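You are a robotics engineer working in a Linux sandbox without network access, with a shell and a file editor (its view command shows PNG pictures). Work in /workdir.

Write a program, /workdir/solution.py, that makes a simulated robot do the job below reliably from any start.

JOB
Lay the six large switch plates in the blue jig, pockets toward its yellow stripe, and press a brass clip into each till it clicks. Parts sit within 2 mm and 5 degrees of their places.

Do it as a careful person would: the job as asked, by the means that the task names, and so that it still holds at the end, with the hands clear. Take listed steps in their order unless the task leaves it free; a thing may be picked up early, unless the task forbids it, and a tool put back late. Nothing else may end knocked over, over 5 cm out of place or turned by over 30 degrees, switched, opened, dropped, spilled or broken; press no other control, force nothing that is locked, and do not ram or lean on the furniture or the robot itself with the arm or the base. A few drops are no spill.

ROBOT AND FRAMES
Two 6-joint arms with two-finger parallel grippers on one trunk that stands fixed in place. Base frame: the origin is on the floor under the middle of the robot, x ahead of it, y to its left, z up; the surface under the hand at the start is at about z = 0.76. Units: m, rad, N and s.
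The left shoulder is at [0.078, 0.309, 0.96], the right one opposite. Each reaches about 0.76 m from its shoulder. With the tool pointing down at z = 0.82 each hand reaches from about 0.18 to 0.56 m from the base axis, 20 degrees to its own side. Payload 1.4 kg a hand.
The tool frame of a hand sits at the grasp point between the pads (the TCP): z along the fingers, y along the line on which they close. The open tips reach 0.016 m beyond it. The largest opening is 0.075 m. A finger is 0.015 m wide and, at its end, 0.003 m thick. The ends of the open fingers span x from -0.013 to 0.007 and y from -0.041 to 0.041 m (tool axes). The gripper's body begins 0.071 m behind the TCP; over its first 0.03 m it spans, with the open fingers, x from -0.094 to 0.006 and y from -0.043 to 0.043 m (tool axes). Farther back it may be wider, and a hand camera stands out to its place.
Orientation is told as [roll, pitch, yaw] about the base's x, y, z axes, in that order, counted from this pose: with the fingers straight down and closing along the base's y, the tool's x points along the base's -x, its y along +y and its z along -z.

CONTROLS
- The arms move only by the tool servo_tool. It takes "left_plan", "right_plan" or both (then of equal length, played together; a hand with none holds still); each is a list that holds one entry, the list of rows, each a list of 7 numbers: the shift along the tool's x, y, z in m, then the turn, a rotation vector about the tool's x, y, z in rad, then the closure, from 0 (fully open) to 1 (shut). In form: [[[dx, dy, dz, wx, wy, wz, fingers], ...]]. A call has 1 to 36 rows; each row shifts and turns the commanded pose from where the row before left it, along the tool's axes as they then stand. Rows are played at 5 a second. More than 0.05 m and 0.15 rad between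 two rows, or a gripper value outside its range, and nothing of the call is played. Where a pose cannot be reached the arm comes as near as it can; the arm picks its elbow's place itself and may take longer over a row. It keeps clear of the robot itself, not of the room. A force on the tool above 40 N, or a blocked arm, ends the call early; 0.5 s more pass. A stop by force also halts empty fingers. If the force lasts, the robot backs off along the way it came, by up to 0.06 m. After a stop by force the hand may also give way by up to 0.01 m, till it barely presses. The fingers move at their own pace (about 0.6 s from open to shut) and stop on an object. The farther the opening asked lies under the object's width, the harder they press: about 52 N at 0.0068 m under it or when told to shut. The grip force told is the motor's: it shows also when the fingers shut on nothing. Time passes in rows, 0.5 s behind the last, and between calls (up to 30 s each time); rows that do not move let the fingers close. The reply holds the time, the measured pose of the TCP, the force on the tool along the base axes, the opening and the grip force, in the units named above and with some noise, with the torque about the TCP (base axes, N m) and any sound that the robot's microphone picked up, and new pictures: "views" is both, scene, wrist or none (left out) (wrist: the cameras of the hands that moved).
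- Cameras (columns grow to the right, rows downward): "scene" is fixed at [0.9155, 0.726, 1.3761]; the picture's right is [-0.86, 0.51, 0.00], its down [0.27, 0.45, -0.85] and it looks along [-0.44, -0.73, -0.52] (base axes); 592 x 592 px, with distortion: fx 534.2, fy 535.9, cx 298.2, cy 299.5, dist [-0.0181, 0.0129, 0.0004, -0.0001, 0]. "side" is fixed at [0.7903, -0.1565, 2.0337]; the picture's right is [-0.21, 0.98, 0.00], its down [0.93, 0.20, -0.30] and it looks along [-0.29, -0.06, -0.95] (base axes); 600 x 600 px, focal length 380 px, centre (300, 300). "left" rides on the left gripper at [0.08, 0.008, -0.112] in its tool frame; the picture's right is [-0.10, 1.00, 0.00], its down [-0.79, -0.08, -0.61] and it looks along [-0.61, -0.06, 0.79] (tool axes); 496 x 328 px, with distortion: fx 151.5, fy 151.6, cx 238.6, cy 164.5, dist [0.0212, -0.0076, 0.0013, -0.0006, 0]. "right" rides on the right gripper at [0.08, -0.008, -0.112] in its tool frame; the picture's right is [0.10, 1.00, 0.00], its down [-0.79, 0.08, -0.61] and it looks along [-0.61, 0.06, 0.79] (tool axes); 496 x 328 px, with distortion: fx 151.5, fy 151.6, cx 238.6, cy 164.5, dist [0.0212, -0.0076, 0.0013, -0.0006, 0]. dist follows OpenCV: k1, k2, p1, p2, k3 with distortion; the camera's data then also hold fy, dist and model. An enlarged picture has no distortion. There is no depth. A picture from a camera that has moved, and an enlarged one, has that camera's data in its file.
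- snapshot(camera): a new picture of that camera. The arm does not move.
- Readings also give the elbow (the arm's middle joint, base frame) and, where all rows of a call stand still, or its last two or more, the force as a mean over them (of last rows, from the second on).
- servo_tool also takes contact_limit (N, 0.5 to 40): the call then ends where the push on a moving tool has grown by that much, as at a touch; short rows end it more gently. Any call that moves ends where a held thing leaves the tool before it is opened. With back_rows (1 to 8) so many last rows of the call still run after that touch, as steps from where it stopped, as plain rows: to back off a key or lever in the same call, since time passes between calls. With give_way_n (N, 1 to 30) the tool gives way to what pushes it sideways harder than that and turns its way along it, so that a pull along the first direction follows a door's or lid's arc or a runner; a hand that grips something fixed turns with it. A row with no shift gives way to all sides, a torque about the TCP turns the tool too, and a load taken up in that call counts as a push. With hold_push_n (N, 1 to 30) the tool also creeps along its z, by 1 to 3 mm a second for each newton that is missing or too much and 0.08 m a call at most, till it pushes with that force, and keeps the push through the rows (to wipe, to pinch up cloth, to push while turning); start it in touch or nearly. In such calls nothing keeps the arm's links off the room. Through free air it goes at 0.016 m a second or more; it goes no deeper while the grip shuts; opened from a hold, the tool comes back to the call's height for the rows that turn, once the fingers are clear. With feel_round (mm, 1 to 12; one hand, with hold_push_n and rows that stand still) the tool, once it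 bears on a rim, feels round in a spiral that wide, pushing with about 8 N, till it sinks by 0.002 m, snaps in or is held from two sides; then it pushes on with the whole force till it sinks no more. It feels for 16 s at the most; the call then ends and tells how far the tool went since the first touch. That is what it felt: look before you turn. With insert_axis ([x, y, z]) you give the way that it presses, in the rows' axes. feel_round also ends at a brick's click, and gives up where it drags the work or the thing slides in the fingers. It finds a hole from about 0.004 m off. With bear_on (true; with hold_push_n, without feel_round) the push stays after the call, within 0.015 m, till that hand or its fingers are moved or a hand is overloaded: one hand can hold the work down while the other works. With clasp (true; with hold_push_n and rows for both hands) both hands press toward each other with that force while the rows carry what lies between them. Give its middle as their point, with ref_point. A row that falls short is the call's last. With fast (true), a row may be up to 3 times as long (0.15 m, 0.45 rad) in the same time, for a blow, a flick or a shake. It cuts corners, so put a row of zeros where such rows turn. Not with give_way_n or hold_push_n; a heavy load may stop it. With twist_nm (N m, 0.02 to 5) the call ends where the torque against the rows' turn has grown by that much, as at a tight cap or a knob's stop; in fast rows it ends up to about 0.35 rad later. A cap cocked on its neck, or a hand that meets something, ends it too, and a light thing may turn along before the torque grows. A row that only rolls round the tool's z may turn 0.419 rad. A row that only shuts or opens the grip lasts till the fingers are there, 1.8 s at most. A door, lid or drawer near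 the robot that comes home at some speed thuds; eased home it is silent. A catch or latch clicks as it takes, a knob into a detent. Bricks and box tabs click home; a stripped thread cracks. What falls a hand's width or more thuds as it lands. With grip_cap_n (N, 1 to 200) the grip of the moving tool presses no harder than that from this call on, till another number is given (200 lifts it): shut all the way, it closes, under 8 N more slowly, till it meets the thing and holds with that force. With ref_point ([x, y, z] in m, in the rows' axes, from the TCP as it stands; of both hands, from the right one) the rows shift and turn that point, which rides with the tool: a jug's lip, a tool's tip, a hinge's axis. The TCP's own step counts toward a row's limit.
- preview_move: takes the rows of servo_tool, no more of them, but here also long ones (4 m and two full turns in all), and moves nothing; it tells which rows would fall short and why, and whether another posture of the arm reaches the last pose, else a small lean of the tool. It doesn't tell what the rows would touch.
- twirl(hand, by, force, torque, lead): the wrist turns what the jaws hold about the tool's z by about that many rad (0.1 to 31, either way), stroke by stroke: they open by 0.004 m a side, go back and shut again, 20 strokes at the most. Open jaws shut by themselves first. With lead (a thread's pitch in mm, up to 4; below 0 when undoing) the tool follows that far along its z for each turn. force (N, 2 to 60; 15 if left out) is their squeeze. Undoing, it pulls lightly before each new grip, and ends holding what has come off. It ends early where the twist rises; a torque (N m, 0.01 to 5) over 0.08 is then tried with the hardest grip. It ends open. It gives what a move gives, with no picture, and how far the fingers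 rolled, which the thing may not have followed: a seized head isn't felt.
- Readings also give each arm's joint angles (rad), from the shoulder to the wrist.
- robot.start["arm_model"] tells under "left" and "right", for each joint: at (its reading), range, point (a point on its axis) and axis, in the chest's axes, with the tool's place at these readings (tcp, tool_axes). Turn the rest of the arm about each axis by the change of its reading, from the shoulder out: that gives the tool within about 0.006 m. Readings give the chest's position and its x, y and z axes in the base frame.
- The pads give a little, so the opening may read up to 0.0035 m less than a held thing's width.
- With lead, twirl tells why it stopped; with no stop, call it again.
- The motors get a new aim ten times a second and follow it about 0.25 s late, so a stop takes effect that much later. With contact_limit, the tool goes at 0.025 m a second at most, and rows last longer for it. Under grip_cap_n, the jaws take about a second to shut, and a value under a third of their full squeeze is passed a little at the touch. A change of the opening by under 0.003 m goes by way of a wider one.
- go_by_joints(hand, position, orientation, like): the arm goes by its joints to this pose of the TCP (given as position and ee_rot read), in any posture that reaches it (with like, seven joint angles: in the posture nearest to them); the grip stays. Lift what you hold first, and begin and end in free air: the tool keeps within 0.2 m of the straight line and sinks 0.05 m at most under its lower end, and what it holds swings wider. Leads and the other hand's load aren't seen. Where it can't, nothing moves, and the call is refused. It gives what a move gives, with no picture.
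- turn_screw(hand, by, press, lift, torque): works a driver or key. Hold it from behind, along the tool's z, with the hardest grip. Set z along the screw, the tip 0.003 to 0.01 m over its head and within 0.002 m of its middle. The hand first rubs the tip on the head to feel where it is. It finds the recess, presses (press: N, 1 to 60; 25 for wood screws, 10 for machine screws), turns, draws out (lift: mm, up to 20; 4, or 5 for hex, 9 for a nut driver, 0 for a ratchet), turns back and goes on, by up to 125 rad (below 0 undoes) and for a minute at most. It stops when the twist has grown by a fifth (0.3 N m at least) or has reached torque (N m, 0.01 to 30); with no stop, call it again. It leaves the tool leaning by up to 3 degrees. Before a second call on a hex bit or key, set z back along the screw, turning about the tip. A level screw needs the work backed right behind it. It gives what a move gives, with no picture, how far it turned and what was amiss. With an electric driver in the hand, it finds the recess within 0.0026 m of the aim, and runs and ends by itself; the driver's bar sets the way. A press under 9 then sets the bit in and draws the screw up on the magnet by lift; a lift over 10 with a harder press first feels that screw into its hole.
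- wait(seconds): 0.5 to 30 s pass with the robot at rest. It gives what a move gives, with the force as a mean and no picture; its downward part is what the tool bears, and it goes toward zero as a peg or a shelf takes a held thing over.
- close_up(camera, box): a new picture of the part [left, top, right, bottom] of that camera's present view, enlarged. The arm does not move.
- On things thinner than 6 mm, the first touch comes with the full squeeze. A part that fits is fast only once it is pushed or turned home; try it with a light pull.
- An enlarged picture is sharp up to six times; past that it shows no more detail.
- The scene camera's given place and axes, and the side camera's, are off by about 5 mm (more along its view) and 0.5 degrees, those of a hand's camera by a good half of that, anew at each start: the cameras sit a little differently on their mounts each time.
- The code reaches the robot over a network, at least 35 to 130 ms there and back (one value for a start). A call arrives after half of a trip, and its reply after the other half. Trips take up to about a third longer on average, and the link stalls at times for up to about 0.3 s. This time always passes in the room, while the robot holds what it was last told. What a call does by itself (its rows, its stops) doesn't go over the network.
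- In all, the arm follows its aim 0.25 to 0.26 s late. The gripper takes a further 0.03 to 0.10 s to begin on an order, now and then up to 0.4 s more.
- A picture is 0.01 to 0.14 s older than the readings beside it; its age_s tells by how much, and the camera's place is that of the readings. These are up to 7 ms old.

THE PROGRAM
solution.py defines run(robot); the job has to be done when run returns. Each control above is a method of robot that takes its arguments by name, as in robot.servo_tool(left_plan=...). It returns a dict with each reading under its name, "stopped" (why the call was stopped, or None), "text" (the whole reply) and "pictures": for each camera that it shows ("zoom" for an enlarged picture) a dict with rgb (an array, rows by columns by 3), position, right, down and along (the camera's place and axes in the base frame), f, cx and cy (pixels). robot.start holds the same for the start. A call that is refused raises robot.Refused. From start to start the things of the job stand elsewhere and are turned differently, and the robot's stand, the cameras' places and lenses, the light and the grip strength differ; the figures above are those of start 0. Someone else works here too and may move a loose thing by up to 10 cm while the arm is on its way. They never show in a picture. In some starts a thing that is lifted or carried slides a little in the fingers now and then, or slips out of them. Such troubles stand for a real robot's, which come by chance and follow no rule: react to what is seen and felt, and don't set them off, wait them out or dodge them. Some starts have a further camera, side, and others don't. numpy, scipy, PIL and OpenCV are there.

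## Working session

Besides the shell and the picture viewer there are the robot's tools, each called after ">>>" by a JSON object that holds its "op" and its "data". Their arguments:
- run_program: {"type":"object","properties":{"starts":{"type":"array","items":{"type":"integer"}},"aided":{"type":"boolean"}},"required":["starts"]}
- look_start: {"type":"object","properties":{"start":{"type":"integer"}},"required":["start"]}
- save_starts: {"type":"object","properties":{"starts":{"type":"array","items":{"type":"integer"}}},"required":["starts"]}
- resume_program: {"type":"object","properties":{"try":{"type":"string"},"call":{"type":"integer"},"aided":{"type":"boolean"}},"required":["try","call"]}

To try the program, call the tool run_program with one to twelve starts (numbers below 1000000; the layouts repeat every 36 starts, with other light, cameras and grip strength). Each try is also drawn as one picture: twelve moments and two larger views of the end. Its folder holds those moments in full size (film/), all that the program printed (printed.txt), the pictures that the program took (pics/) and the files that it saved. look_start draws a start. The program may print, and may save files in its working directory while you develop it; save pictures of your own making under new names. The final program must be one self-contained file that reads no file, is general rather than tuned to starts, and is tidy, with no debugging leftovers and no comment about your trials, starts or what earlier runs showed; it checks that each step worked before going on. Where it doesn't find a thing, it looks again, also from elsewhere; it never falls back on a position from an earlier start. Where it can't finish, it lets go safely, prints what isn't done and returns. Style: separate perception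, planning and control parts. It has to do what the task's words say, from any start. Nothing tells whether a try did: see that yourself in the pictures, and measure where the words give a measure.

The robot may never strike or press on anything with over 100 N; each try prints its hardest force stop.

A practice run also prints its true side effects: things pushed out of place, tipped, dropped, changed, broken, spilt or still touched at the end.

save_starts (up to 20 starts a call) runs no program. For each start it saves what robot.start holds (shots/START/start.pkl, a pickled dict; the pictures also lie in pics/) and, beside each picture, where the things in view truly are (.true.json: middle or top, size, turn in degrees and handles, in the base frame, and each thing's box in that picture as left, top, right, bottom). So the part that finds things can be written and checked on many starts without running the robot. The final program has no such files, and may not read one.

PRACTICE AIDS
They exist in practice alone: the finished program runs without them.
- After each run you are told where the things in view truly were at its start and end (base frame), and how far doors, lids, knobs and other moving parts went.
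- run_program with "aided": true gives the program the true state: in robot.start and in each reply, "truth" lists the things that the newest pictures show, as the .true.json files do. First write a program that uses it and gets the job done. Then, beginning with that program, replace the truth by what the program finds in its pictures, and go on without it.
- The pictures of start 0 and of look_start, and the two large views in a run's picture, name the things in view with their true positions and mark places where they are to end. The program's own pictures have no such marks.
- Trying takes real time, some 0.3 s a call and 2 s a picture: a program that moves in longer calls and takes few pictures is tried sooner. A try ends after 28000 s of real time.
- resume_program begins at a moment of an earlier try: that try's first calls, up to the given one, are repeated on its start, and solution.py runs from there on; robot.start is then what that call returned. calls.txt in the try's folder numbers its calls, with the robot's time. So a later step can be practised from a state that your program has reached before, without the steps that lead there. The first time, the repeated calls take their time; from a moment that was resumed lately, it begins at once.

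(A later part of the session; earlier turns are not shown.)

```bash
cd /workdir && cat src/e_job.py src/z_debug.py
```

```text
# ======================================================================
# The job
# ======================================================================

class Bench:
    """What is known of the work place, and the moves of the empty hands that find it out."""

    # Views for calibration: place along the jig toward the arm's side, span, tilt, turn, roll.
    CALIBRATION_VIEWS = ((0.04, 0.30, 0, 0.5, 0.0), (0.05, 0.25, 0, -0.6, 0.15), (0.0, 0.26, 0.5, 0.0, 0.0),
                         (-0.08, 0.25, 0.6, 0.3, 0.0), (-0.03, 0.24, 0.1, 0.9, -0.2), (0.05, 0.22, 0, 1.4, 0.0),
                         (0.06, 0.21, 0, 0.6, 0.0))

    def __init__(self, robot):
        self.arms = [Arm(robot, "left"), Arm(robot, "right")]
        self.calibration = Calibration([arm.model for arm in self.arms])
        self.clutter = Clutter()
        self.loose = []
        self.seated = {PLATE: set(), CLIP: set()}

    @property
    def jig(self):
        return self.calibration.jig

    def obstacles(self, but=None):
        boxes = [(raised(self.jig, -JIG_SIZE[2]), JIG_SIZE)]
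        boxes += [(self.jig @ seat_pose(kind, slot), kind.size) for kind in self.seated for slot in self.seated[kind]]
        return Obstacles(boxes + [(part.pose, part.kind.size) for part in self.loose if part is not but])

    def park(self, arm):
        if np.abs(arm.q - park_joints(arm.side)).max() > 0.1:
            arm.rise(0.08)
            arm.swing(park_joints(arm.side))

    def fly(self, arm, pose):
        """Take an empty hand to a pose above the things on the table, with the other arm out of the way."""
        for other in self.arms:
            if other is not arm:
                self.park(other)
        q = arm.model.motors(pose)
        for clearance in (0.04, 0.06, 0.09, 0.12):
            arm.rise(clearance)
            way = [arm.model.actual(arm.q + (q - arm.q) * share) for share in np.linspace(0.1, 0.9, 9)]
            if min(lowest_point(arm.model, step) for step in way) > 0.034:
                break
        arm.swing(q)

    def find_jig(self, arm):
        for x, y in ((0.42, 0.0), (0.42, 0.12), (0.42, -0.12), (0.55, 0.0), (0.34, 0.0)):
            point = np.array([x, y, TABLE_Z])
            pose = plan_view(arm.model, point, 0.34, turn=0.3 * arm.side, clearance=0.12)
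            if pose is not None:
                self.fly(arm, pose)
                picture = arm.look([point], 0.22)
                fit = find_jig(picture)
                DBG('findjig', picture=picture, fit=fit, edges=jig_edges())
                if fit:
                    self.calibration.add_jig(arm.model, arm.q, arm.play, picture, fit.pose)
                    self.calibration.solve([arm.model])
                    return
        raise Setback("the jig is not to be seen")

    def view_jig(self, arm):
        known = len(self.calibration.jig_views[arm.model]) > 2
        picture = arm.look(carry(self.jig, JIG_CORNERS), 0.015 if known else 0.05)
        fit = fit_jig(picture, self.jig)
        DBG('jig', picture=picture, fit=fit, edges=jig_edges())
        if fit.score > 0.8 and fit.seen > 0.4:
            self.calibration.add_jig(arm.model, arm.q, arm.play, picture, fit.pose)
            self.calibration.solve([arm.model])

    def view_fingertips(self, arm):
        """Look at the fingertips with the jig's blue face behind them."""
        for along, back in ((0.04, 0.008), (0.02, 0.0), (0.05, 0.016), (0.0, 0.008)):
            point = carry(self.jig, (-back, along * arm.side, 0))
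            poses = [view_pose(arm.model, point, yaw_of(self.jig), tilt, 0.195, 30 * DEG) for tilt in (0, 0.15, 0.3)]
            self.fly(arm, next((pose for pose in poses if arm.model.slack(pose) > 0.02), poses[-1]))
            self.view_jig(arm)
            views = []
            for opening in (0.02, 0.062):
                arm.set_opening(opening, rest=4)
                picture = arm.look(carry(arm.pose, fingertip_points(arm.opening)), 0.012)
                pixels = find_fingertips(picture, self.jig)
                DBG('tips', picture=picture, pixels=pixels, opening=arm.opening, name=arm.name)
                if pixels is not None:
                    views.append((arm.opening, picture, pixels))
            if len(views) == 2:
                for view in views:
                    self.calibration.add_tips(arm.model, *view)
                self.calibration.solve([arm.model])
                if np.abs(self.calibration.misses(arm.model, self.jig)[-2:]).max() < 4:
                    arm.mount_doubt = 0.4 * MM
                    return
                self.calibration.tip_views[arm.model].clear()
        raise Setback(f"the {arm.name} camera does not show its fingertips")

    def touch_jig(self, arm):
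        """Rest the fingertips on the jig on both sides of a slot, to learn how far they reach."""
        rest = self.jig @ make_pose((0, 1.5 * SLOT_PITCH * arm.side, TIP_Z), hand_rotation(0))
        if strain(arm.model, rest) > 4:
            return
        arm.closure = 1 - (SLOT_PITCH - 3 * MM) / FULL_OPENING
        self.fly(arm, plan_lift(arm.model, rest, 0.045))
        arm.approach(raised(rest, 3 * MM), 3 * MM)
        arm.travel(raised(rest, -6 * MM), step=2 * MM)
        picture = arm.look(carry(rest, [(0, 0, TIP_Z)]), 0.07)
        fit = track_jig(picture, self.jig, ())
        DBG('touch', picture=picture, fit=fit, edges=jig_edges(), tip=carry(inverse(fit.pose) @ arm.pose, (0, 0, TIP_Z)), by_model=carry(inverse(self.jig) @ arm.pose, (0, 0, TIP_Z)), lift=arm.lift)
        if fit.score > 0.8 and arm.pose[2, 3] > rest[2, 3] - 4 * MM:
            self.calibration.add_jig(arm.model, arm.q, arm.play, picture, fit.pose)
            self.calibration.add_touch(arm.model, picture, fit.pose)
        arm.closure = 0.0
        arm.rise(0.04)

    def calibrate(self):
        """Learn the jig's place, and where each hand and its camera truly are."""
        for arm in self.arms:
            self.find_jig(arm)
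            for number, (along, span, tilt, turn, roll) in enumerate(self.CALIBRATION_VIEWS):
                if number == 3:
                    self.view_fingertips(arm)
                point = carry(self.jig, (0, along * arm.side, 0))
                pose = plan_view(arm.model, point, span, tilt, turn * arm.side, roll * arm.side)
                if pose is not None:
                    self.fly(arm, pose)
                    self.view_jig(arm)
            self.touch_jig(arm)
            self.calibration.solve(self.calibration.models[:self.arms.index(arm) + 1])
        DBG('cal', jig=self.jig, errors=[a.model.errors for a in self.arms], misses=[[round(float(abs(x).max()), 1) for x in self.calibration.misses(a.model, self.jig)] for a in self.arms])

    def examine(self, arm, point, span, margin, half, **view):
        """Look at the table within `half` of a point and bring the list of loose parts up to date."""
        pose = plan_view(arm.model, point, span, **view)
        if pose is None:
            return []
        arm.closure = 0.0
        self.fly(arm, pose)
        picture = arm.look([point], margin)
        seen = []
        for kind in (PLATE, CLIP):
            if len(self.seated[kind]) < len(SLOTS):
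                for fit in find_parts(picture, kind, point[:2], half):
                    if (np.abs(carry(inverse(self.jig), fit.pose[:3, 3])[:2]) > JIG_SIZE[:2] / 2).any():
                        seen.append(self.note(kind, fit.pose))
        self.clutter.add(picture, [carry(part.pose, part.kind.corners) for part in seen])
        DBG('examine', picture=picture, point=point, fits=[dict(kind=p.kind.name, pose=p.pose, score=0, seen=0) for p in seen])
        return seen

    def note(self, kind, pose):
        """The loose part at this pose, newly listed if it was not known."""
        part = next((p for p in self.loose if p.kind is kind and distance(p.pose, pose) < kind.size[1]), None)
        if part is None:
            part = Part(kind, pose)
            self.loose.append(part)
        part.pose = levelled(pose, part.pose, kind.period)
        return part

    def missing(self, kind):
        return len(SLOTS) - len(self.seated[kind]) - sum(part.kind is kind for part in self.loose)

    def survey(self, shift=0.0):
        for arm in reversed(self.arms):
            for point in survey_points(arm.model, shift):
                self.examine(arm, point, 0.30, 0.09, 0.14)

    def search(self, kind, place, attempt, everywhere):
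        """Look for missing parts, first round a place and then everywhere."""
        nearby = [place + rot_z(attempt + angle) @ (out, 0, 0)
                  for out, angle in ((0, 0), (0.075, 0), (0.075, np.pi / 2), (0.075, np.pi), (0.075, -np.pi / 2))]
        views = [(min(self.arms, key=lambda arm: np.linalg.norm(place - arm.model.base)), point) for point in nearby]
        views += [(arm, point) for arm in self.arms for point in survey_points(arm.model, (attempt + 1) % 3 - 1) if everywhere]
        for arm, point in views:
            self.examine(arm, point, 0.30, 0.09, 0.14, turn=0.3 * (attempt % 3 - 1))
            if self.missing(kind) <= 0:
                return


class Job:
    """The moves that handle the parts."""

    CARRY_HEIGHT = {PLATE: 0.03, CLIP: 0.036}

    def __init__(self, robot):
        self.bench = Bench(robot)
        self.arm_of = {arm.model: arm for arm in self.bench.arms}
        self.last_place = None

    def plan(self, kind):
        bench = self.bench
        slots = [slot for slot in SLOTS if slot not in bench.seated[kind] and (kind is PLATE or slot in bench.seated[PLATE])]
        grasps = {part: {model: plan_grasps(model, part, bench.obstacles(but=part)) for model in self.arm_of}
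                  for part in bench.loose if part.kind is kind}
        return plan_move(list(self.arm_of), grasps, slots, bench.jig, free_spots(kind, bench.obstacles(), bench.clutter))

    def confirm(self, arm, part):
        """Look closely at a part; tells whether it and its neighbours lie as they were known."""
        bench, before, count = self.bench, part.pose, len(self.bench.loose)
        self.last_place = np.r_[before[:2, 3], TABLE_Z]
        if part not in bench.examine(arm, self.last_place, 0.22, 0.055, 0.05, angle=20 * DEG):
            bench.loose.remove(part)
            raise Setback(f"a {part.kind.name} is no longer where it was")
        change = step_between(before, part.pose)
        return count == len(bench.loose) and np.abs(change[:2]).max() < 6 * MM and abs(change[5]) < 0.15

    def pick(self, arm, move):
        """Take hold of a part."""
        part, grasp, kind = move.part, move.grasp, move.part.kind
        arm.closure = 1 - (grasp.width + 2 * grasp.gap) / FULL_OPENING
        hover = plan_glide(arm.model, part.pose @ grasp.hold)[0]
        self.bench.fly(arm, plan_lift(arm.model, hover, 0.025))
        arm.travel(hover, step=8 * MM)
        picture = arm.look(carry(part.pose, kind.corners), 0.008)
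        steps = np.arange(-3, 4) * MM
        fit = fit_best(picture, kind, around(part.pose, steps, steps, [0], [0], [0], (-0.06, 0, 0.06)), count=2)
        DBG('hover', picture=picture, fit=fit, kind=kind, was=part.pose)
        if fit.score < 0.5:
            raise Setback(f"the {kind.name} is not under the hand")
        part.pose = levelled(fit.pose, part.pose, kind.period)
        self.grip(arm, move, 2.5 * MM if move.slot is None else 0.9 * MM)

    def grip(self, arm, move, tolerance, higher=0.0):
        """Bring the fingers down beside a part, to within `tolerance` of the right height, and close them."""
        part, grasp = move.part, move.grasp
        sideways = min(grasp.gap / 2, 2.5 * MM)
        tool = raised(part.pose @ grasp.hold, higher)
        if arm.approach(tool, (sideways, sideways, tolerance), grasp.gap, 5)[0] > 2:
            raise Setback(f"the fingers do not get down beside the {part.kind.name}")
        move.held = squared(inverse(arm.pose) @ part.pose, grasp.quarter)
        arm.set_opening(0, rest=3)
        DBG('grip', miss=arm.miss(arm.pose, tool), opening=arm.opening, width=grasp.width, z=part.pose[2, 3])
        if not arm.holds(grasp.width):
            raise Setback(f"the fingers did not close on the {part.kind.name}")

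    def release(self, arm, width):
        arm.relax()
        arm.set_opening(width + 7 * MM)
        arm.travel(backed_off(arm.pose, HOVER), step=5 * MM, rest=0)

    def measure(self, arm, move):
        """From one picture, find how the part lies in the fingers; gives the pose of its goal."""
        bench, kind, goal = self.bench, move.part.kind, move.goal
        if not arm.holds(move.grasp.width):
            raise Setback(f"the {kind.name} has left the fingers")
        frame = goal if move.slot is None else bench.jig @ slot_pose(move.slot)
        picture = arm.look(np.r_[carry(frame, PLATE.corners), carry(arm.pose @ move.held, kind.corners)], 0.018)
        fit = fit_held(picture, kind, arm.pose @ move.held, move.grasp.quarter)
        DBG('held', picture=picture, fit=fit, kind=kind, was=arm.pose @ move.held, tool=arm.pose)
        move.held = inverse(arm.pose) @ fit.pose
        if move.slot is not None:
            jig = track_jig(picture, bench.jig, bench.seated[PLATE], [carry(fit.pose, kind.corners)])
            DBG('track', picture=picture, fit=jig, edges=jig_edges(bench.seated[PLATE]), was=bench.jig)
            goal = jig.pose @ inverse(bench.jig) @ goal
        return goal

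    def bring(self, arm, move):
        """Carry the held part to a place over its goal."""
        height = TABLE_Z + self.CARRY_HEIGHT[move.part.kind] - move.goal[2, 3]
        arm.travel(*plan_carry(arm.model, arm.pose, move.goal @ inverse(move.held), height))

    def put_down(self, arm, move):
        self.bring(arm, move)
        tool = self.measure(arm, move) @ inverse(move.held)
        arm.approach(raised(tool, 3 * MM), 5 * MM)
        arm.travel(raised(tool, -3 * MM), step=2 * MM)
        move.part.pose = levelled(make_pose((*(arm.pose @ move.held)[:2, 3], TABLE_Z), move.goal[:3, :3]), move.goal, 2 * np.pi)
        self.bench.loose.append(move.part)
        self.release(arm, move.grasp.width)

    def put_aside(self, arm, move):
        """Put the held part on a free spot, to take hold of it anew."""
        bench, kind = self.bench, move.part.kind
        arm.relax()
        arm.travel(plan_lift(arm.model, arm.pose, 0.015), step=5 * MM)
        spots = free_spots(kind, bench.obstacles(), bench.clutter)
        goal = plan_spot(arm.model, arm.pose, inverse(move.held), spots, upright_holds([arm.model], kind), arm.pose[:3, 3])
        if goal is not None:
            move.goal, move.slot = goal, None
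            self.put_down(arm, move)

    def insert(self, arm, move):
        """Work the held part into its seat."""
        kind = move.part.kind
        self.bring(arm, move)
        for attempt in range(4):
            seat = self.measure(arm, move)
            ways = plan_insertions(arm.model, kind, seat, move.held)
            if not ways:
                break
            way = ways[attempt // 2 % len(ways)]
            _, trim = arm.approach(way[0], (1.3 * MM, 1.3 * MM, 1.5 * MM))
            arm.travel(*[trim @ pose for pose in way[1:]], step=2.5 * MM)
            seat = self.measure(arm, move)
            off = step_between(seat, arm.pose @ move.held)
            DBG('inserted', kind=kind, off=off * 1e3, attempt=attempt, lift=arm.lift, clicked=arm.clicked, slot=move.slot)
            if arm.clicked or np.abs(off[:2]).max() < 1.5 * MM and off[2] < kind.seat_depth - 1.2 * MM:
                move.part.pose = seat
                return
            arm.relax()
            arm.travel(plan_lift(arm.model, arm.pose, 0.008), plan_glide(arm.model, way[0])[0], step=4 * MM)
        raise Setback(f"the {kind.name} does not go into its seat")

    def press_home(self, arm, move):
        """Push the clip down ever harder until it clicks; if it does not, hold it higher and push again."""
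        for higher in (1 * MM, 1.5 * MM, None):
            arm.relax()
            start = arm.aim
            for depth in np.arange(10, 35, 6) * MM:
                if arm.clicked or arm.lift > 30:
                    break
                arm.press(start, depth)
                DBG('press', depth=depth, lift=arm.lift, z=arm.pose[2, 3], clicked=arm.clicked)
            if arm.clicked:
                return
            if higher:
                self.release(arm, move.grasp.width + 7 * MM)
                self.grip(arm, move, 0.7 * MM, higher)
        raise Setback("the clip did not click")

    def inspect(self, arm, kind, slot):
        """Tell whether the part under the hand sits in its seat."""
        bench = self.bench
        arm.closure = 0.0
        arm.travel(plan_lift(arm.model, arm.pose, 0.02))
        picture = arm.look(carry(bench.jig @ slot_pose(slot), PLATE.corners), 0.02)
        seat = seat_pose(kind, slot)
        jig = track_jig(picture, bench.jig, bench.seated[PLATE], [carry(bench.jig @ seat, kind.corners)])
        fit = fit_part(picture, kind, jig.pose @ seat, np.r_[2 * MM, 2 * MM, 1 * MM, 0.08, 0.05, 0.05])
        off = step_between(jig.pose @ seat, fit.pose)
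        DBG('inspect', picture=picture, fit=fit, kind=kind, off=off * 1e3, slot=slot)
        return fit.score > 0.55 and (np.abs(off) < (2 * MM, 2 * MM, 2.5 * MM, 0.06, 0.035, 0.06)).all()

    def make(self, move):
        bench, arm, part, grasp = self.bench, self.arm_of[move.model], move.part, move.grasp
        kind = part.kind
        DBG('move', kind=kind, arm=arm.name, grasp=(grasp.quarter, grasp.tilt, grasp.ahead, grasp.gap), cost=move.cost, slot=move.slot, pose=part.pose, goal=move.goal)
        part.failed.append((arm.side, grasp.quarter))
        self.pick(arm, move)
        bench.loose.remove(part)
        arm.clicked = False
        try:
            if move.slot is None:
                part.failed.clear()
                return self.put_down(arm, move)
            self.insert(arm, move)
            if kind is CLIP:
                self.press_home(arm, move)
        except Setback:
            if arm.holds(grasp.width):
                self.put_aside(arm, move)
            raise
        finally:
            self.last_place = np.r_[(arm.pose @ move.held)[:2, 3], TABLE_Z]
        self.release(arm, grasp.width)
        if not self.inspect(arm, kind, move.slot) and kind is PLATE:
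            raise Setback(f"the {kind.name} does not sit in its seat")
        if kind is CLIP and not arm.clicked:
            raise Setback("the clip came loose again")
        bench.seated[kind].add(move.slot)

    def recover(self):
        for arm in self.bench.arms:
            if arm.closure > 0:
                self.release(arm, arm.opening)
                arm.closure = 0.0
                arm.rise(0.04)

    def place_all(self, kind):
        bench, searches = self.bench, 0
        for _ in range(30):
            if len(bench.seated[kind]) == len(SLOTS if kind is PLATE else bench.seated[PLATE]):
                return
            try:
                move = self.plan(kind)
                if bench.missing(kind) > 0 and self.last_place is not None:
                    place, self.last_place = self.last_place, None
                    bench.search(kind, place, searches, False)
                elif move is None:
                    if searches == 1:
                        return
                    bench.search(kind, bench.jig[:3, 3], searches, True)
                    searches += 1
                elif self.confirm(self.arm_of[move.model], move.part):
                    self.make(move)
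                    self.last_place = None
            except Setback as setback:
                DBG('setback', text=str(setback))
                print(f"Setback: {setback}.")
                self.recover()

    def work(self):
        self.bench.calibrate()
        self.bench.survey()
        for kind in (PLATE, CLIP):
            self.place_all(kind)
        for arm in self.bench.arms:
            self.bench.park(arm)


def run(robot):
    job = Job(robot)
    job.work()
    print({kind.name: sorted(slots) for kind, slots in job.bench.seated.items()})


# ---- development harness (never part of the final file)
import pickle, traceback, time
np.set_printoptions(precision=3, suppress=True, linewidth=200)
LOG = []; LIMIT = 1400
STATE = dict(t=0.0, calls=0, truth=None)
def DBG(tag, **kw):
    e = dict(tag=tag, t=STATE['t'], call=STATE['calls'])
    for k, v in kw.items():
        if isinstance(v, Picture):
            v = dict(png=cv2.imencode('.jpg', v.rgb, [cv2.IMWRITE_JPEG_QUALITY, 97])[1], f=v.focal, centre=v.centre, pose=v.pose, hidden=cv2.imencode('.png', v.hidden)[1])
        elif isinstance(v, Fit): v = dict(vars(v))
        elif isinstance(v, Kind): v = v.name
        elif isinstance(v, np.ndarray): v = v.astype(np.float32) if v.size > 100 else v.copy()
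        e[k] = v
    LOG.append(e)
class Proxy:
    def __init__(s, robot): s._r = robot; s.start = robot.start; s.Refused = robot.Refused; STATE['truth'] = robot.start.get('truth')
    def __getattr__(s, n):
        f = getattr(s._r, n)
        def g(**kw):
            if STATE['t'] > LIMIT: raise KeyError('debug time limit')
            r = f(**kw); STATE['calls'] += 1; STATE['t'] = r.get('t', STATE['t'])
            LOG.append(dict(tag='call', n=n, t=STATE['t'], call=STATE['calls'], kw=kw, r={k: v for k, v in r.items() if k != 'pictures'}))
            return r
        return g
def guarded(body):
    def run(robot):
        t0 = time.process_time()
        try: body(Proxy(robot))
        except Exception: print(traceback.format_exc()[-900:])
        finally:
            pickle.dump(LOG, open('log.pkl', 'wb')); print('t %.0f calls %d cpu %.0f' % (STATE['t'], STATE['calls'], time.process_time() - t0))
    return run
if 'run' in globals(): run = guarded(run)
```

```bash
cd /workdir && cat dev/lib.py dev/trace.py dev/show.py build.py; ls dev runs | head -100; du -sh runs
```

```text
import sys,pickle,glob; sys.path.insert(0,'/workdir')
from mont import mont
for p in ['a_head','b_see','c_plan','d_ctl','e_job']: exec(open(f'/workdir/src/{p}.py').read())
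np.set_printoptions(precision=3,suppress=True,linewidth=200)
def DBG(*a,**k): pass
def log(run): return pickle.load(open(glob.glob(f'/workdir/runs/{run}/log.pkl')[0],'rb'))
def pic(d):
    p=Picture(dict(rgb=cv2.imdecode(d['png'],1),f=d['f'],cx=d['centre'][0]+.5,cy=d['centre'][1]+.5),d['pose']); p.hidden=cv2.imdecode(d['hidden'],0); return p
def draw(p,items=(),k=1,text=''):
    im=cv2.resize(p.rgb[...,::-1],None,fx=k,fy=k,interpolation=cv2.INTER_CUBIC)
    cs,_=cv2.findContours(cv2.resize(p.hidden,None,fx=k,fy=k),cv2.RETR_LIST,cv2.CHAIN_APPROX_NONE); cv2.drawContours(im,cs,-1,(0,160,0),1)
    for edges,pose in items:
        mid=(edges[:,:3]+edges[:,3:6])/2; s=carry(inverse(pose),p.pose[:3,3])-mid; sh=(s*edges[:,6:9]).sum(1)>edges[:,9]*np.linalg.norm(s,axis=1)
        for a,b in p.project(carry(pose,edges[sh,:6].reshape(-1,2,3))):
            cv2.line(im,tuple((((a*.7+b*.3+.5)*k-.5)*16).astype(int)),tuple((((a*.3+b*.7+.5)*k-.5)*16).astype(int)),(0,0,255),1,cv2.LINE_AA,4)
    cv2.putText(im,text,(4,14),0,0.45,(0,0,0),3);cv2.putText(im,text,(4,14),0,0.45,(0,255,255),1)
    return im
TR=pickle.load(open('/workdir/dev/truth.pkl','rb'))
exec(open('/workdir/dev/lib.py').read())
run=sys.argv[1]; a=int(sys.argv[2]) if len(sys.argv)>2 else 0; b=int(sys.argv[3]) if len(sys.argv)>3 else 1e9
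def f(v,n=1): return '['+' '.join(f'{x:.{n}f}' for x in np.ravel(v))+']'
for e in log(run):
    if not a<=e['call']<=b: continue
    t=e['tag']; p=f"{e['call']}"
    if t=='touch': print(p,'touch tip',f(e['tip']*1e3),'model',f(e['by_model']*1e3),'F',e['lift'],'%.2f'%e['fit']['score'])
    elif t=='cal': print(p,'cal',e['misses'])
    elif t=='move': g=e['grasp']; print(f"\n{p} t{e['t']:.0f} {e['kind']} {e['arm'][0]} q{g[0]} t{g[1]/DEG:.0f} a{g[2]*1e3:.0f} g{g[3]*1e3:.1f} {f(e['pose'][:3,3],3)}>{e['slot'] if e['slot'] is not None else f(e['goal'][:2,3],2)}",end=' ')
    elif t=='approach': print('a'+f(e['miss']*1e3)+('q%.2f'%e['q'][2] if e['attempt']==0 else ''),end=' ')
    elif t=='hover': print(f"hov {e['fit']['score']:.2f}{f(step_between(e['was'],e['fit']['pose'])[:3]*1e3)}",end=' ')
    elif t=='grip': print(f"grip{f(e['miss'][:3]*1e3)} o{(e['opening']-e['width'])*1e3:.1f}",end=' ')
    elif t=='held': d=step_between(e['was'],e['fit']['pose'])*1e3; print(f"h{e['fit']['score']:.2f}"+(f(d[:3])+f(d[3:],0) if abs(d[:3]).max()>1 or abs(d[3:]).max()>25 else ''),end=' ')
    elif t=='track': d=step_between(e['was'],e['fit']['pose'])*1e3; print((f"j{e['fit']['score']:.2f}"+f(d[:3])+' ') if abs(d[:3]).max()>1.5 or e['fit']['score']<0.8 else '',end='')
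    elif t=='inserted': print(f"IN{f(e['off'][:3])}"+('click' if e['clicked'] else ''),end=' ')
    elif t=='press': print(f"p{e['depth']*1e3:.0f}:{e['lift']:.0f}N"+('click' if e['clicked'] else ''),end=' ')
    elif t=='inspect': print(f"insp{e['fit']['score']:.2f}{f(e['off'][:3])}{f(e['off'][3:],0)}",end=' ')
    elif t=='setback': print(f"\n  {p} SETBACK {e['text']}",end=' ')
    elif t=='call' and 'text' in e['r']:
        x=[l for l in e['r']['text'].split('\n') if l and not l.startswith(('left_','right_','chest','t:','left joints','right joints','stops so far')) and 'picture' not in l and e['n']!='close_up']
        if x: print('<'+p+' '+' '.join(x)[:110]+'>',end=' ')
print()
exec(open('/workdir/dev/lib.py').read())
# usage: show.py run tags first last cols
run=sys.argv[1]; tags=sys.argv[2].split(','); a=int(sys.argv[3]); b=int(sys.argv[4]); cols=int(sys.argv[5]) if len(sys.argv)>5 else 3
ims=[]
K={'plate':PLATE,'clip':CLIP}
for e in log(run):
    if 'picture' in e and (e['tag'] in tags or tags==['all']) and a<=e['call']<=b:
        p=pic(e['picture']); items=[]; t=f"{e['call']} {e['tag']}"
        edges=e['edges'] if 'edges' in e else K[e['kind']].edges if 'kind' in e else None
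        for f in ([e['fit']] if e.get('fit') else [])+list(e.get('fits',[])):
            items.append((K[f['kind']].edges if 'kind' in f else edges,f['pose'])); t+=' %.2f/%.2f'%(f['score'],f['seen'])
        ims.append(draw(p,items,1,t+' '+str(e.get('note',''))))
print(len(ims)); mont(ims[:15],'pics/m.png',cols,1)
import sys,re
parts=['a_head','b_see','c_plan','d_ctl','e_job']
src=''.join(open(f'/workdir/src/{p}.py').read() for p in parts)
if len(sys.argv)>1 and sys.argv[1]=='final':
    src=''.join(l for l in src.splitlines(True) if 'DBG(' not in l)
else:
    src+=open('/workdir/src/z_debug.py').read()
    for a in sys.argv[1:]: src+=open(f'/workdir/src/{a}.py').read()
open('/workdir/solution.py','w').write(src); compile(src,'s','exec')
dev:
a1.py
a2.py
a3.py
a4.py
a5.py
a6.py
a7.py
a8.py
aims.py
base.py
cal0.pkl
cal11.pkl
cal17.pkl
cal5.pkl
e1.py
e2.py
e3.py
fitlib.py
jigfits.pkl
jigfits2.pkl
jigtrue.pkl
lib.py
objfits.pkl
show.py
trace.py
truth.pkl

runs:
002_start1
004_start0
005_start0
005_start1
006_start0
006_start11
006_start17
006_start5
007_start2
007_start7
008_start2
008_start7
009_start2
009_start7
010_start22
010_start35
010_start4
010_start8
011_start14
011_start25
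011_start30
012_start14
012_start25
012_start30
013_start14
013_start25
014_start14
015_start0
015_start1
015_start11
015_start2
015_start4
015_start5
015_start7
015_start8
016_start0
016_start2
016_start7
016_start8
017_start0
017_start1
017_start14
017_start2
017_start25
017_start30
017_start7
017_start8
1.1G	runs
```

```bash
cd /workdir && python3 dev/trace.py 017_start14 | cut -c1-700; tail -5 runs/017_start14/printed.txt
```

```text
a[-3.0 -0.8 0.7]q-0.67 27 touch tip [1.8 64.0 0.6] model [2.0 61.9 -0.9] F 5.5 0.60
a[-0.7 1.1 1.0]q0.18 57 touch tip [1.7 -63.6 0.8] model [1.9 -63.5 -1.1] F 6.1 0.99
58 cal [[25.4, 1.0, 2.4, 0.7, 1.6, 1.6, 2.3, 2.0, 0.4], [6.5, 1.7, 3.1, 1.6, 0.6, 1.2, 1.1, 1.7, 2.9, 0.5, 1.2, 2.4]]

122 t273 plate r q0 t0 a0 g7.0 [0.428 -0.383 0.760]>0 hov 0.89[-0.4 -0.7 -0.0] a[0.0 1.9 1.2]q0.03 a[-1.5 0.4 0.5] grip[-1.6 0.6 0.4] o-1.0 h0.85 a[1.0 0.4 1.9]q0.32 a[-0.7 0.6 0.8] h0.85 IN[0.8 -0.6 4.8] h0.87 a[0.5 2.4 2.5]q0.32 a[-0.6 0.4 0.6] h0.66 IN[-0.7 -0.5 1.5] insp0.91[-0.1 -0.4 0.2][10 -2 -0] 
148 t321 plate r q0 t0 a0 g7.0 [0.497 -0.206 0.760]>5 hov 0.82[-1.9 -0.2 -0.1] a[-1.9 1.4 0.7]q-0.32 grip[-2.1 0.8 0.8] o-0.9 h0.85 j1.00[0.1 -0.2 -1.9] a[0.5 0.5 2.5]q-0.21 a[1.1 0.8 0.9] a[-2.5 0.7 -1.7] a[2.8 0.0 1.5] h0.91 IN[2.1 -0.6 5.2] h0.94 a[0.8 3.2 0.7]q-0.22 a[-0.6 0.7 1.3] h0.85 IN[-1.2 -0.3 2.7] insp0.91[-0.3 -0.1 0.7][14 -2 -10] 
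175 t375 plate r q1 t0 a0 g7.0 [0.491 -0.293 0.760]>4 hov 0.96[-2.2 -2.9 -0.2] a[-0.4 2.0 1.9]q-0.01 a[-1.6 0.7 0.4] grip[-2.2 0.8 0.6] o-1.1 h0.95 j0.93[2.2 0.1 0.4] a[1.0 1.0 3.4]q-0.02 a[-0.4 0.6 0.2] h0.93[-0.5 4.4 -5.9][72 -3 -3] IN[-0.3 3.9 -3.3] h0.74 a[-1.2 2.3 1.7]q-0.10 a[0.3 0.9 1.8] a[0.9 -1.1 0.6] a[-1.4 -0.5 -1.5] h0.75 IN[-3.3 -4.6 1.3] h0.71 a[-1.1 -0.8 2.3]q-0.19 a[1.4 0.2 1.5] a[-0.0 -0.1 0.1] h0.77 IN[8.7 -5.2 1.8] h0.76 a[-0.7 2.7 2.3]q-0.18 a[-1.5 0.8 0.2] a[2.3 0.1 1.8] a[-0.7 -0.1 -0.2] h0.79 IN[5.7 -3.2 1.1] h0.93[0.2 -2.3 3.3][-40 0 -0] a[-0.3 3.2 1.0]q0.27 
  224 SETBACK the plate does not go into its seat 
229 t491 plate r q0 t0 a0 g7.0 [0.284 -0.062 0.760]>4 hov 0.67[-0.6 1.9 0.1] a[-1.0 3.1 1.3]q0.50 a[0.8 0.6 2.1] a[-0.2 -0.3 0.4] grip[-0.3 -1.2 0.4] o-1.0 h0.85[-1.7 0.1 1.6][-1 39 6] a[1.6 0.4 3.2]q-0.01 a[-2.3 1.3 0.2] a[-0.6 0.6 1.0] h0.82 IN[-1.5 -0.5 2.8] insp0.91[-0.9 -0.3 0.6][12 1 7] 
250 t537 plate r q1 t0 a0 g7.0 [0.495 -0.522 0.760]>1 hov 0.98[-2.0 -2.1 -0.2] a[-3.5 0.3 1.3]q-0.39 a[-0.2 1.0 2.8] a[-1.0 -0.7 -0.2] grip[-2.5 0.6 -0.5] o-1.1 h0.93[-0.1 -0.1 -1.9][21 -1 2] j1.00[1.6 -1.9 -0.0] a[0.6 1.0 3.3]q0.37 a[-0.8 1.4 0.6] h0.85 j0.87[0.7 -2.3 -0.5] IN[0.1 -0.1 1.0] insp0.87[0.3 0.1 0.6][17 11 6] 
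270 t588 plate r q1 t15 a0 g7.0 [0.542 -0.449 0.760]>2 hov 0.76[-0.3 -3.5 -0.1] a[-5.0 0.1 -0.2]q-0.48 a[-2.9 1.1 3.0] a[2.1 -0.1 1.1] a[-1.0 0.0 -1.5] a[-0.3 -0.0 0.7] grip[-0.4 0.1 0.5] o-1.4 h0.90[0.0 2.1 -4.8][24 -7 9] a[0.1 1.1 4.5]q0.42 a[0.2 1.0 0.5] h0.98 j0.91[1.8 -1.8 -0.3] IN[-0.2 0.7 2.8] insp0.74[-0.4 0.7 -0.1][26 -1 -3] 
  293 SETBACK a plate is no longer where it was 
  297 SETBACK a plate is no longer where it was 
301 t662 plate r q1 t30 a0 g7.0 [0.598 -0.538 0.760]>[0.48 -0.28] hov 0.52[0.0 -4.7 -0.2] a[-6.6 0.7 0.7]q-0.64 a[0.6 0.2 3.5] a[-0.4 -0.5 0.8] grip[-1.5 0.1 -0.3] o-0.9 h0.86[-0.2 3.1 -6.3][-17 -6 1] a[-2.0 3.0 3.7]q0.50 
318 t698 plate r q0 t0 a0 g7.0 [0.485 -0.282 0.760]>3 hov 0.84[-1.6 2.2 -0.1] a[-2.0 1.7 3.1]q-0.06 a[-1.0 1.6 1.7] a[-0.5 0.0 0.1] grip[-1.5 0.1 -0.5] o-1.2 h0.88[-1.6 0.0 -0.4][-0 15 -1] j0.87[-0.5 -0.7 -1.9] a[-3.4 2.7 1.9]q0.07 a[1.4 2.0 1.4] a[0.0 0.4 1.1] h0.97 IN[1.1 -0.4 5.6] h0.97[1.1 0.0 -1.5][0 -23 -1] a[-1.4 4.1 3.8]q0.05 a[0.5 1.1 1.6] a[0.3 0.0 1.2] h0.82 IN[-0.8 -0.1 1.3] insp0.96[0.2 -0.0 0.3][6 -2 4] 
347 t764 clip r q2 t0 a0 g7.0 [0.472 -0.130 0.760]>0 hov 0.83[1.3 -1.0 0.0] a[-3.6 5.5 4.0]q-0.35 a[-0.6 -1.0 1.5] a[0.3 -0.3 0.5] grip[-1.0 -0.9 0.3] o-1.1 h0.69[7.2 0.2 -4.6][-0 -86 1] a[-2.6 1.5 5.2]q0.44 a[-0.5 1.0 1.4] h0.75[-7.0 -0.3 -4.5][2 188 -2] IN[-4.5 0.8 -1.8] h0.72[-2.8 0.0 3.1][-0 -67 0] a[-2.7 4.0 4.7]q0.32 a[-2.7 0.2 1.1] a[1.9 -0.5 0.8] a[0.7 -0.1 0.2] h0.89[-0.6 -0.1 -1.4][0 -24 -1] IN[3.1 5.2 1.2] h0.78 a[-3.0 4.0 4.3]q0.24 a[-0.2 0.4 0.9] h0.72 IN[4.1 -6.9 1.1] h0.83 a[-2.5 3.3 3.8]q0.25 a[-0.4 0.8 1.5] h0.78 IN[4.9 -8.1 1.2] h0.94[1.1 0.1 2.9][-1 83 1] a[-4.0 1.1 4.3]q0.21 
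  394 SETBACK the clip does not go into its seat 
401 t882 clip l q2 t0 a0 g7.0 [0.342 0.273 0.760]>5 hov 0.82[-0.4 -0.3 0.0] a[2.1 -1.0 0.6]q0.54 grip[1.6 -1.2 0.5] o-1.0 h0.83 j0.91[-1.6 -0.1 -0.3] a[3.4 1.6 2.7]q-0.07 a[-0.2 0.1 -1.0] h0.67[-4.1 0.0 -6.0][0 4 0] j0.77[-2.3 -0.3 -0.5] IN[-3.9 -1.0 -3.6] h0.58 j0.75[-1.1 0.4 -0.6] a[2.6 -0.9 2.9]q-0.06 a[-0.6 0.1 -0.2] h0.92[1.7 -0.0 3.0][-0 7 -0] IN[6.0 -4.8 4.0] h0.92 j0.79[-1.1 0.4 -0.6] a[2.0 2.0 0.7]q-0.44 a[0.2 -0.5 0.7] h0.92 j0.79[-1.6 0.3 -0.4] IN[-3.2 -1.6 2.0] h0.92 a[1.2 -1.1 1.1]q-0.46 a[-0.7 -0.7 0.2] h0.92 IN[-6.7 -3.2 4.3] h0.83 a[2.4 -0.2 0.6]q-0.06 
  444 SETBACK the clip does not go into its seat 
452 t987 clip r q0 t0 a0 g7.0 [0.379 0.083 0.760]>2 hov 0.77[-1.1 -1.9 -0.0] a[-4.2 5.4 -0.1]q-0.57 a[1.5 -0.2 0.6] grip[1.1 0.8 0.5] o-1.2 h1.00[2.9 -0.0 -6.0][-0 -43 0] a[-1.2 3.5 3.7]q0.22 a[-0.4 1.9 1.3] a[0.1 0.5 1.2] h0.83 IN[-2.4 -4.1 2.6] h0.83 a[-1.7 5.6 2.9]q0.22 a[-1.0 0.4 1.9] a[0.4 -0.0 1.1] h0.78[-1.8 -0.1 3.0][0 34 1] j0.75[-0.7 -0.1 -0.4] IN[-4.3 -4.9 4.9] h0.89 a[-2.9 5.6 2.5]q-0.02 a[0.7 0.4 1.5] h0.83 j0.73[-1.1 0.8 -0.3] IN[-0.1 1.7 3.0] h0.83 j0.79[-0.8 -0.2 -0.6] a[-2.3 4.7 2.7]q-0.03 a[-1.0 2.0 2.0] a[0.3 -0.2 0.1] h0.83 j0.74[-0.4 0.5 -0.3] IN[-5.3 7.0 3.4] h0.89[0.2 -0.0 -0.1][-0 -26 0] a[-1.6 4.6 2.6]q0.41 
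  499 SETBACK the clip does not go into its seat 
504 t1098 clip r q1 t0 a0 g7.0 [0.388 -0.281 0.760]>0 hov 0.75[-2.0 -0.4 -0.0] a[-3.8 2.5 2.7]q0.45 a[-1.1 -0.2 1.1] a[0.9 -1.0 1.2] a[-0.2 -0.6 0.4] grip[-0.4 -0.7 0.3] o-1.4 h0.89 j0.74[2.1 -0.5 0.5] a[-2.0 2.2 4.4]q0.51 a[-0.7 2.0 0.8] a[-1.4 0.7 0.0] a[1.3 -0.2 0.1] h0.89 j0.71[1.0 -1.5 -0.2] IN[-0.6 -0.1 2.3] <522 heard: snap> p10:5Nclick insp0.75[0.2 -0.3 0.2][16 8 14] 
529 t1159 clip r q1 t0 a0 g7.0 [0.305 -0.143 0.760]>1 hov 0.77[2.2 0.1 0.0] a[-1.8 4.1 2.6]q0.66 a[0.8 2.4 1.0] a[-1.0 -0.8 -0.1] grip[-0.7 -1.6 -0.0] o-1.5 h0.89 j0.76[1.1 -2.0 -0.1] a[-1.3 2.4 4.2]q0.46 a[-0.6 1.9 0.7] a[-0.6 1.6 0.7] a[-0.2 -1.0 -0.4] h0.85 j0.75[1.0 -1.5 -0.1] IN[-3.9 -3.9 3.6] h0.85[-0.1 1.8 -2.9][87 -0 -2] j0.87[1.3 -1.8 0.1] a[-2.5 2.8 2.6]q0.41 a[0.7 2.0 2.6] a[-0.5 0.6 1.2] h0.90[0.2 -1.1 3.1][32 2 -0] j0.71[0.8 -1.7 -0.0] IN[-2.9 -5.1 5.3] h0.85 a[-2.4 3.8 2.9]q0.15 a[0.3 1.5 1.5] a[-0.2 0.3 0.4] h1.00 j0.72[0.6 -0.4 -1.0] IN[-4.0 3.2 4.2] h1.00 a[-1.6 3.6 2.6]q0.17 a[-0.1 1.0 0.8] h0.85 j0.68[-0.7 0.0 -0.7] IN[-0.7 1.2 0.1] p10:3N p16:6N p22:10N p28:13N p34:16N a[
591 t1294 clip l q1 t0 a0 g7.0 [0.494 0.105 0.760]>5 hov 0.82[-2.3 -1.6 -0.0] a[1.3 -2.1 0.1]q-0.34 grip[-0.2 -1.8 -0.0] o-1.3 h1.00[0.1 1.4 -0.1][101 1 -3] a[2.8 -0.9 2.7]q-0.15 a[0.8 -0.5 -0.7] h0.94 j0.68[-0.7 0.3 0.1] IN[0.6 -0.2 2.4] <604 heard: snap> p10:5Nclick insp0.68[0.2 0.3 0.0][7 -8 9] 
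615 t1348 clip r q3 t0 a0 g7.0 [0.447 -0.051 0.760]>2 hov 0.81[0.4 1.8 -0.0] a[-4.6 5.4 1.8]q-0.61 a[-2.3 0.5 1.9] a[0.8 1.1 -0.8] grip[-0.0 1.0 -1.0] o-1.2 h0.95[0.2 0.0 -4.4][-93 -1 -3] j0.79[1.7 -0.6 -0.4] a[-1.9 2.6 3.0]q0.30 a[-0.5 2.5 0.7] a[1.4 1.3 0.7] a[-0.4 -0.0 -0.9] h0.91 j0.72[0.6 -0.4 -0.6] IN[2.8 3.0 3.7] h1.00 a[-0.9 2.9 3.1]q0.32 a[0.3 2.2 1.8] a[-0.8 0.6 0.7] 
    if STATE['t'] > LIMIT: raise KeyError('debug time limit')
                           ^^^^^^^^^^^^^^^^^^^^^^^^^^^^^^^^^^
KeyError: 'debug time limit'

t 1402 calls 636 cpu 158
```

```bash
cd /workdir && python3 dev/show.py 017_start14 held 175 224 3
```

```text
9
```

View /workdir/pics/m.png

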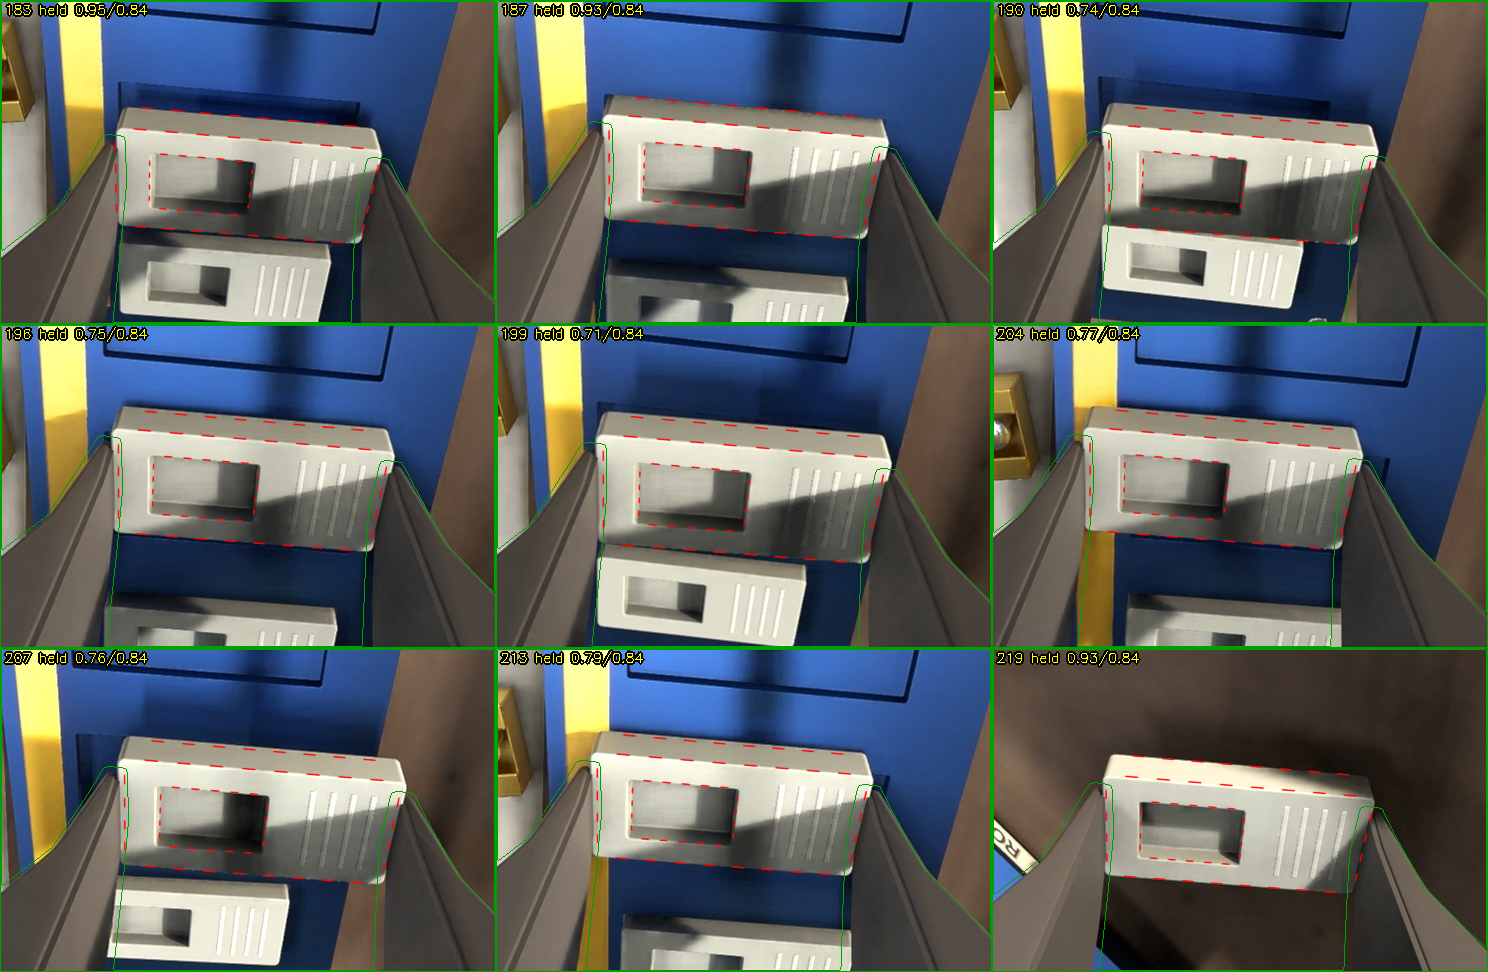

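```bash
cd /workdir && python3 dev/show.py 017_start14 held 452 590 4
```

```text
19
```

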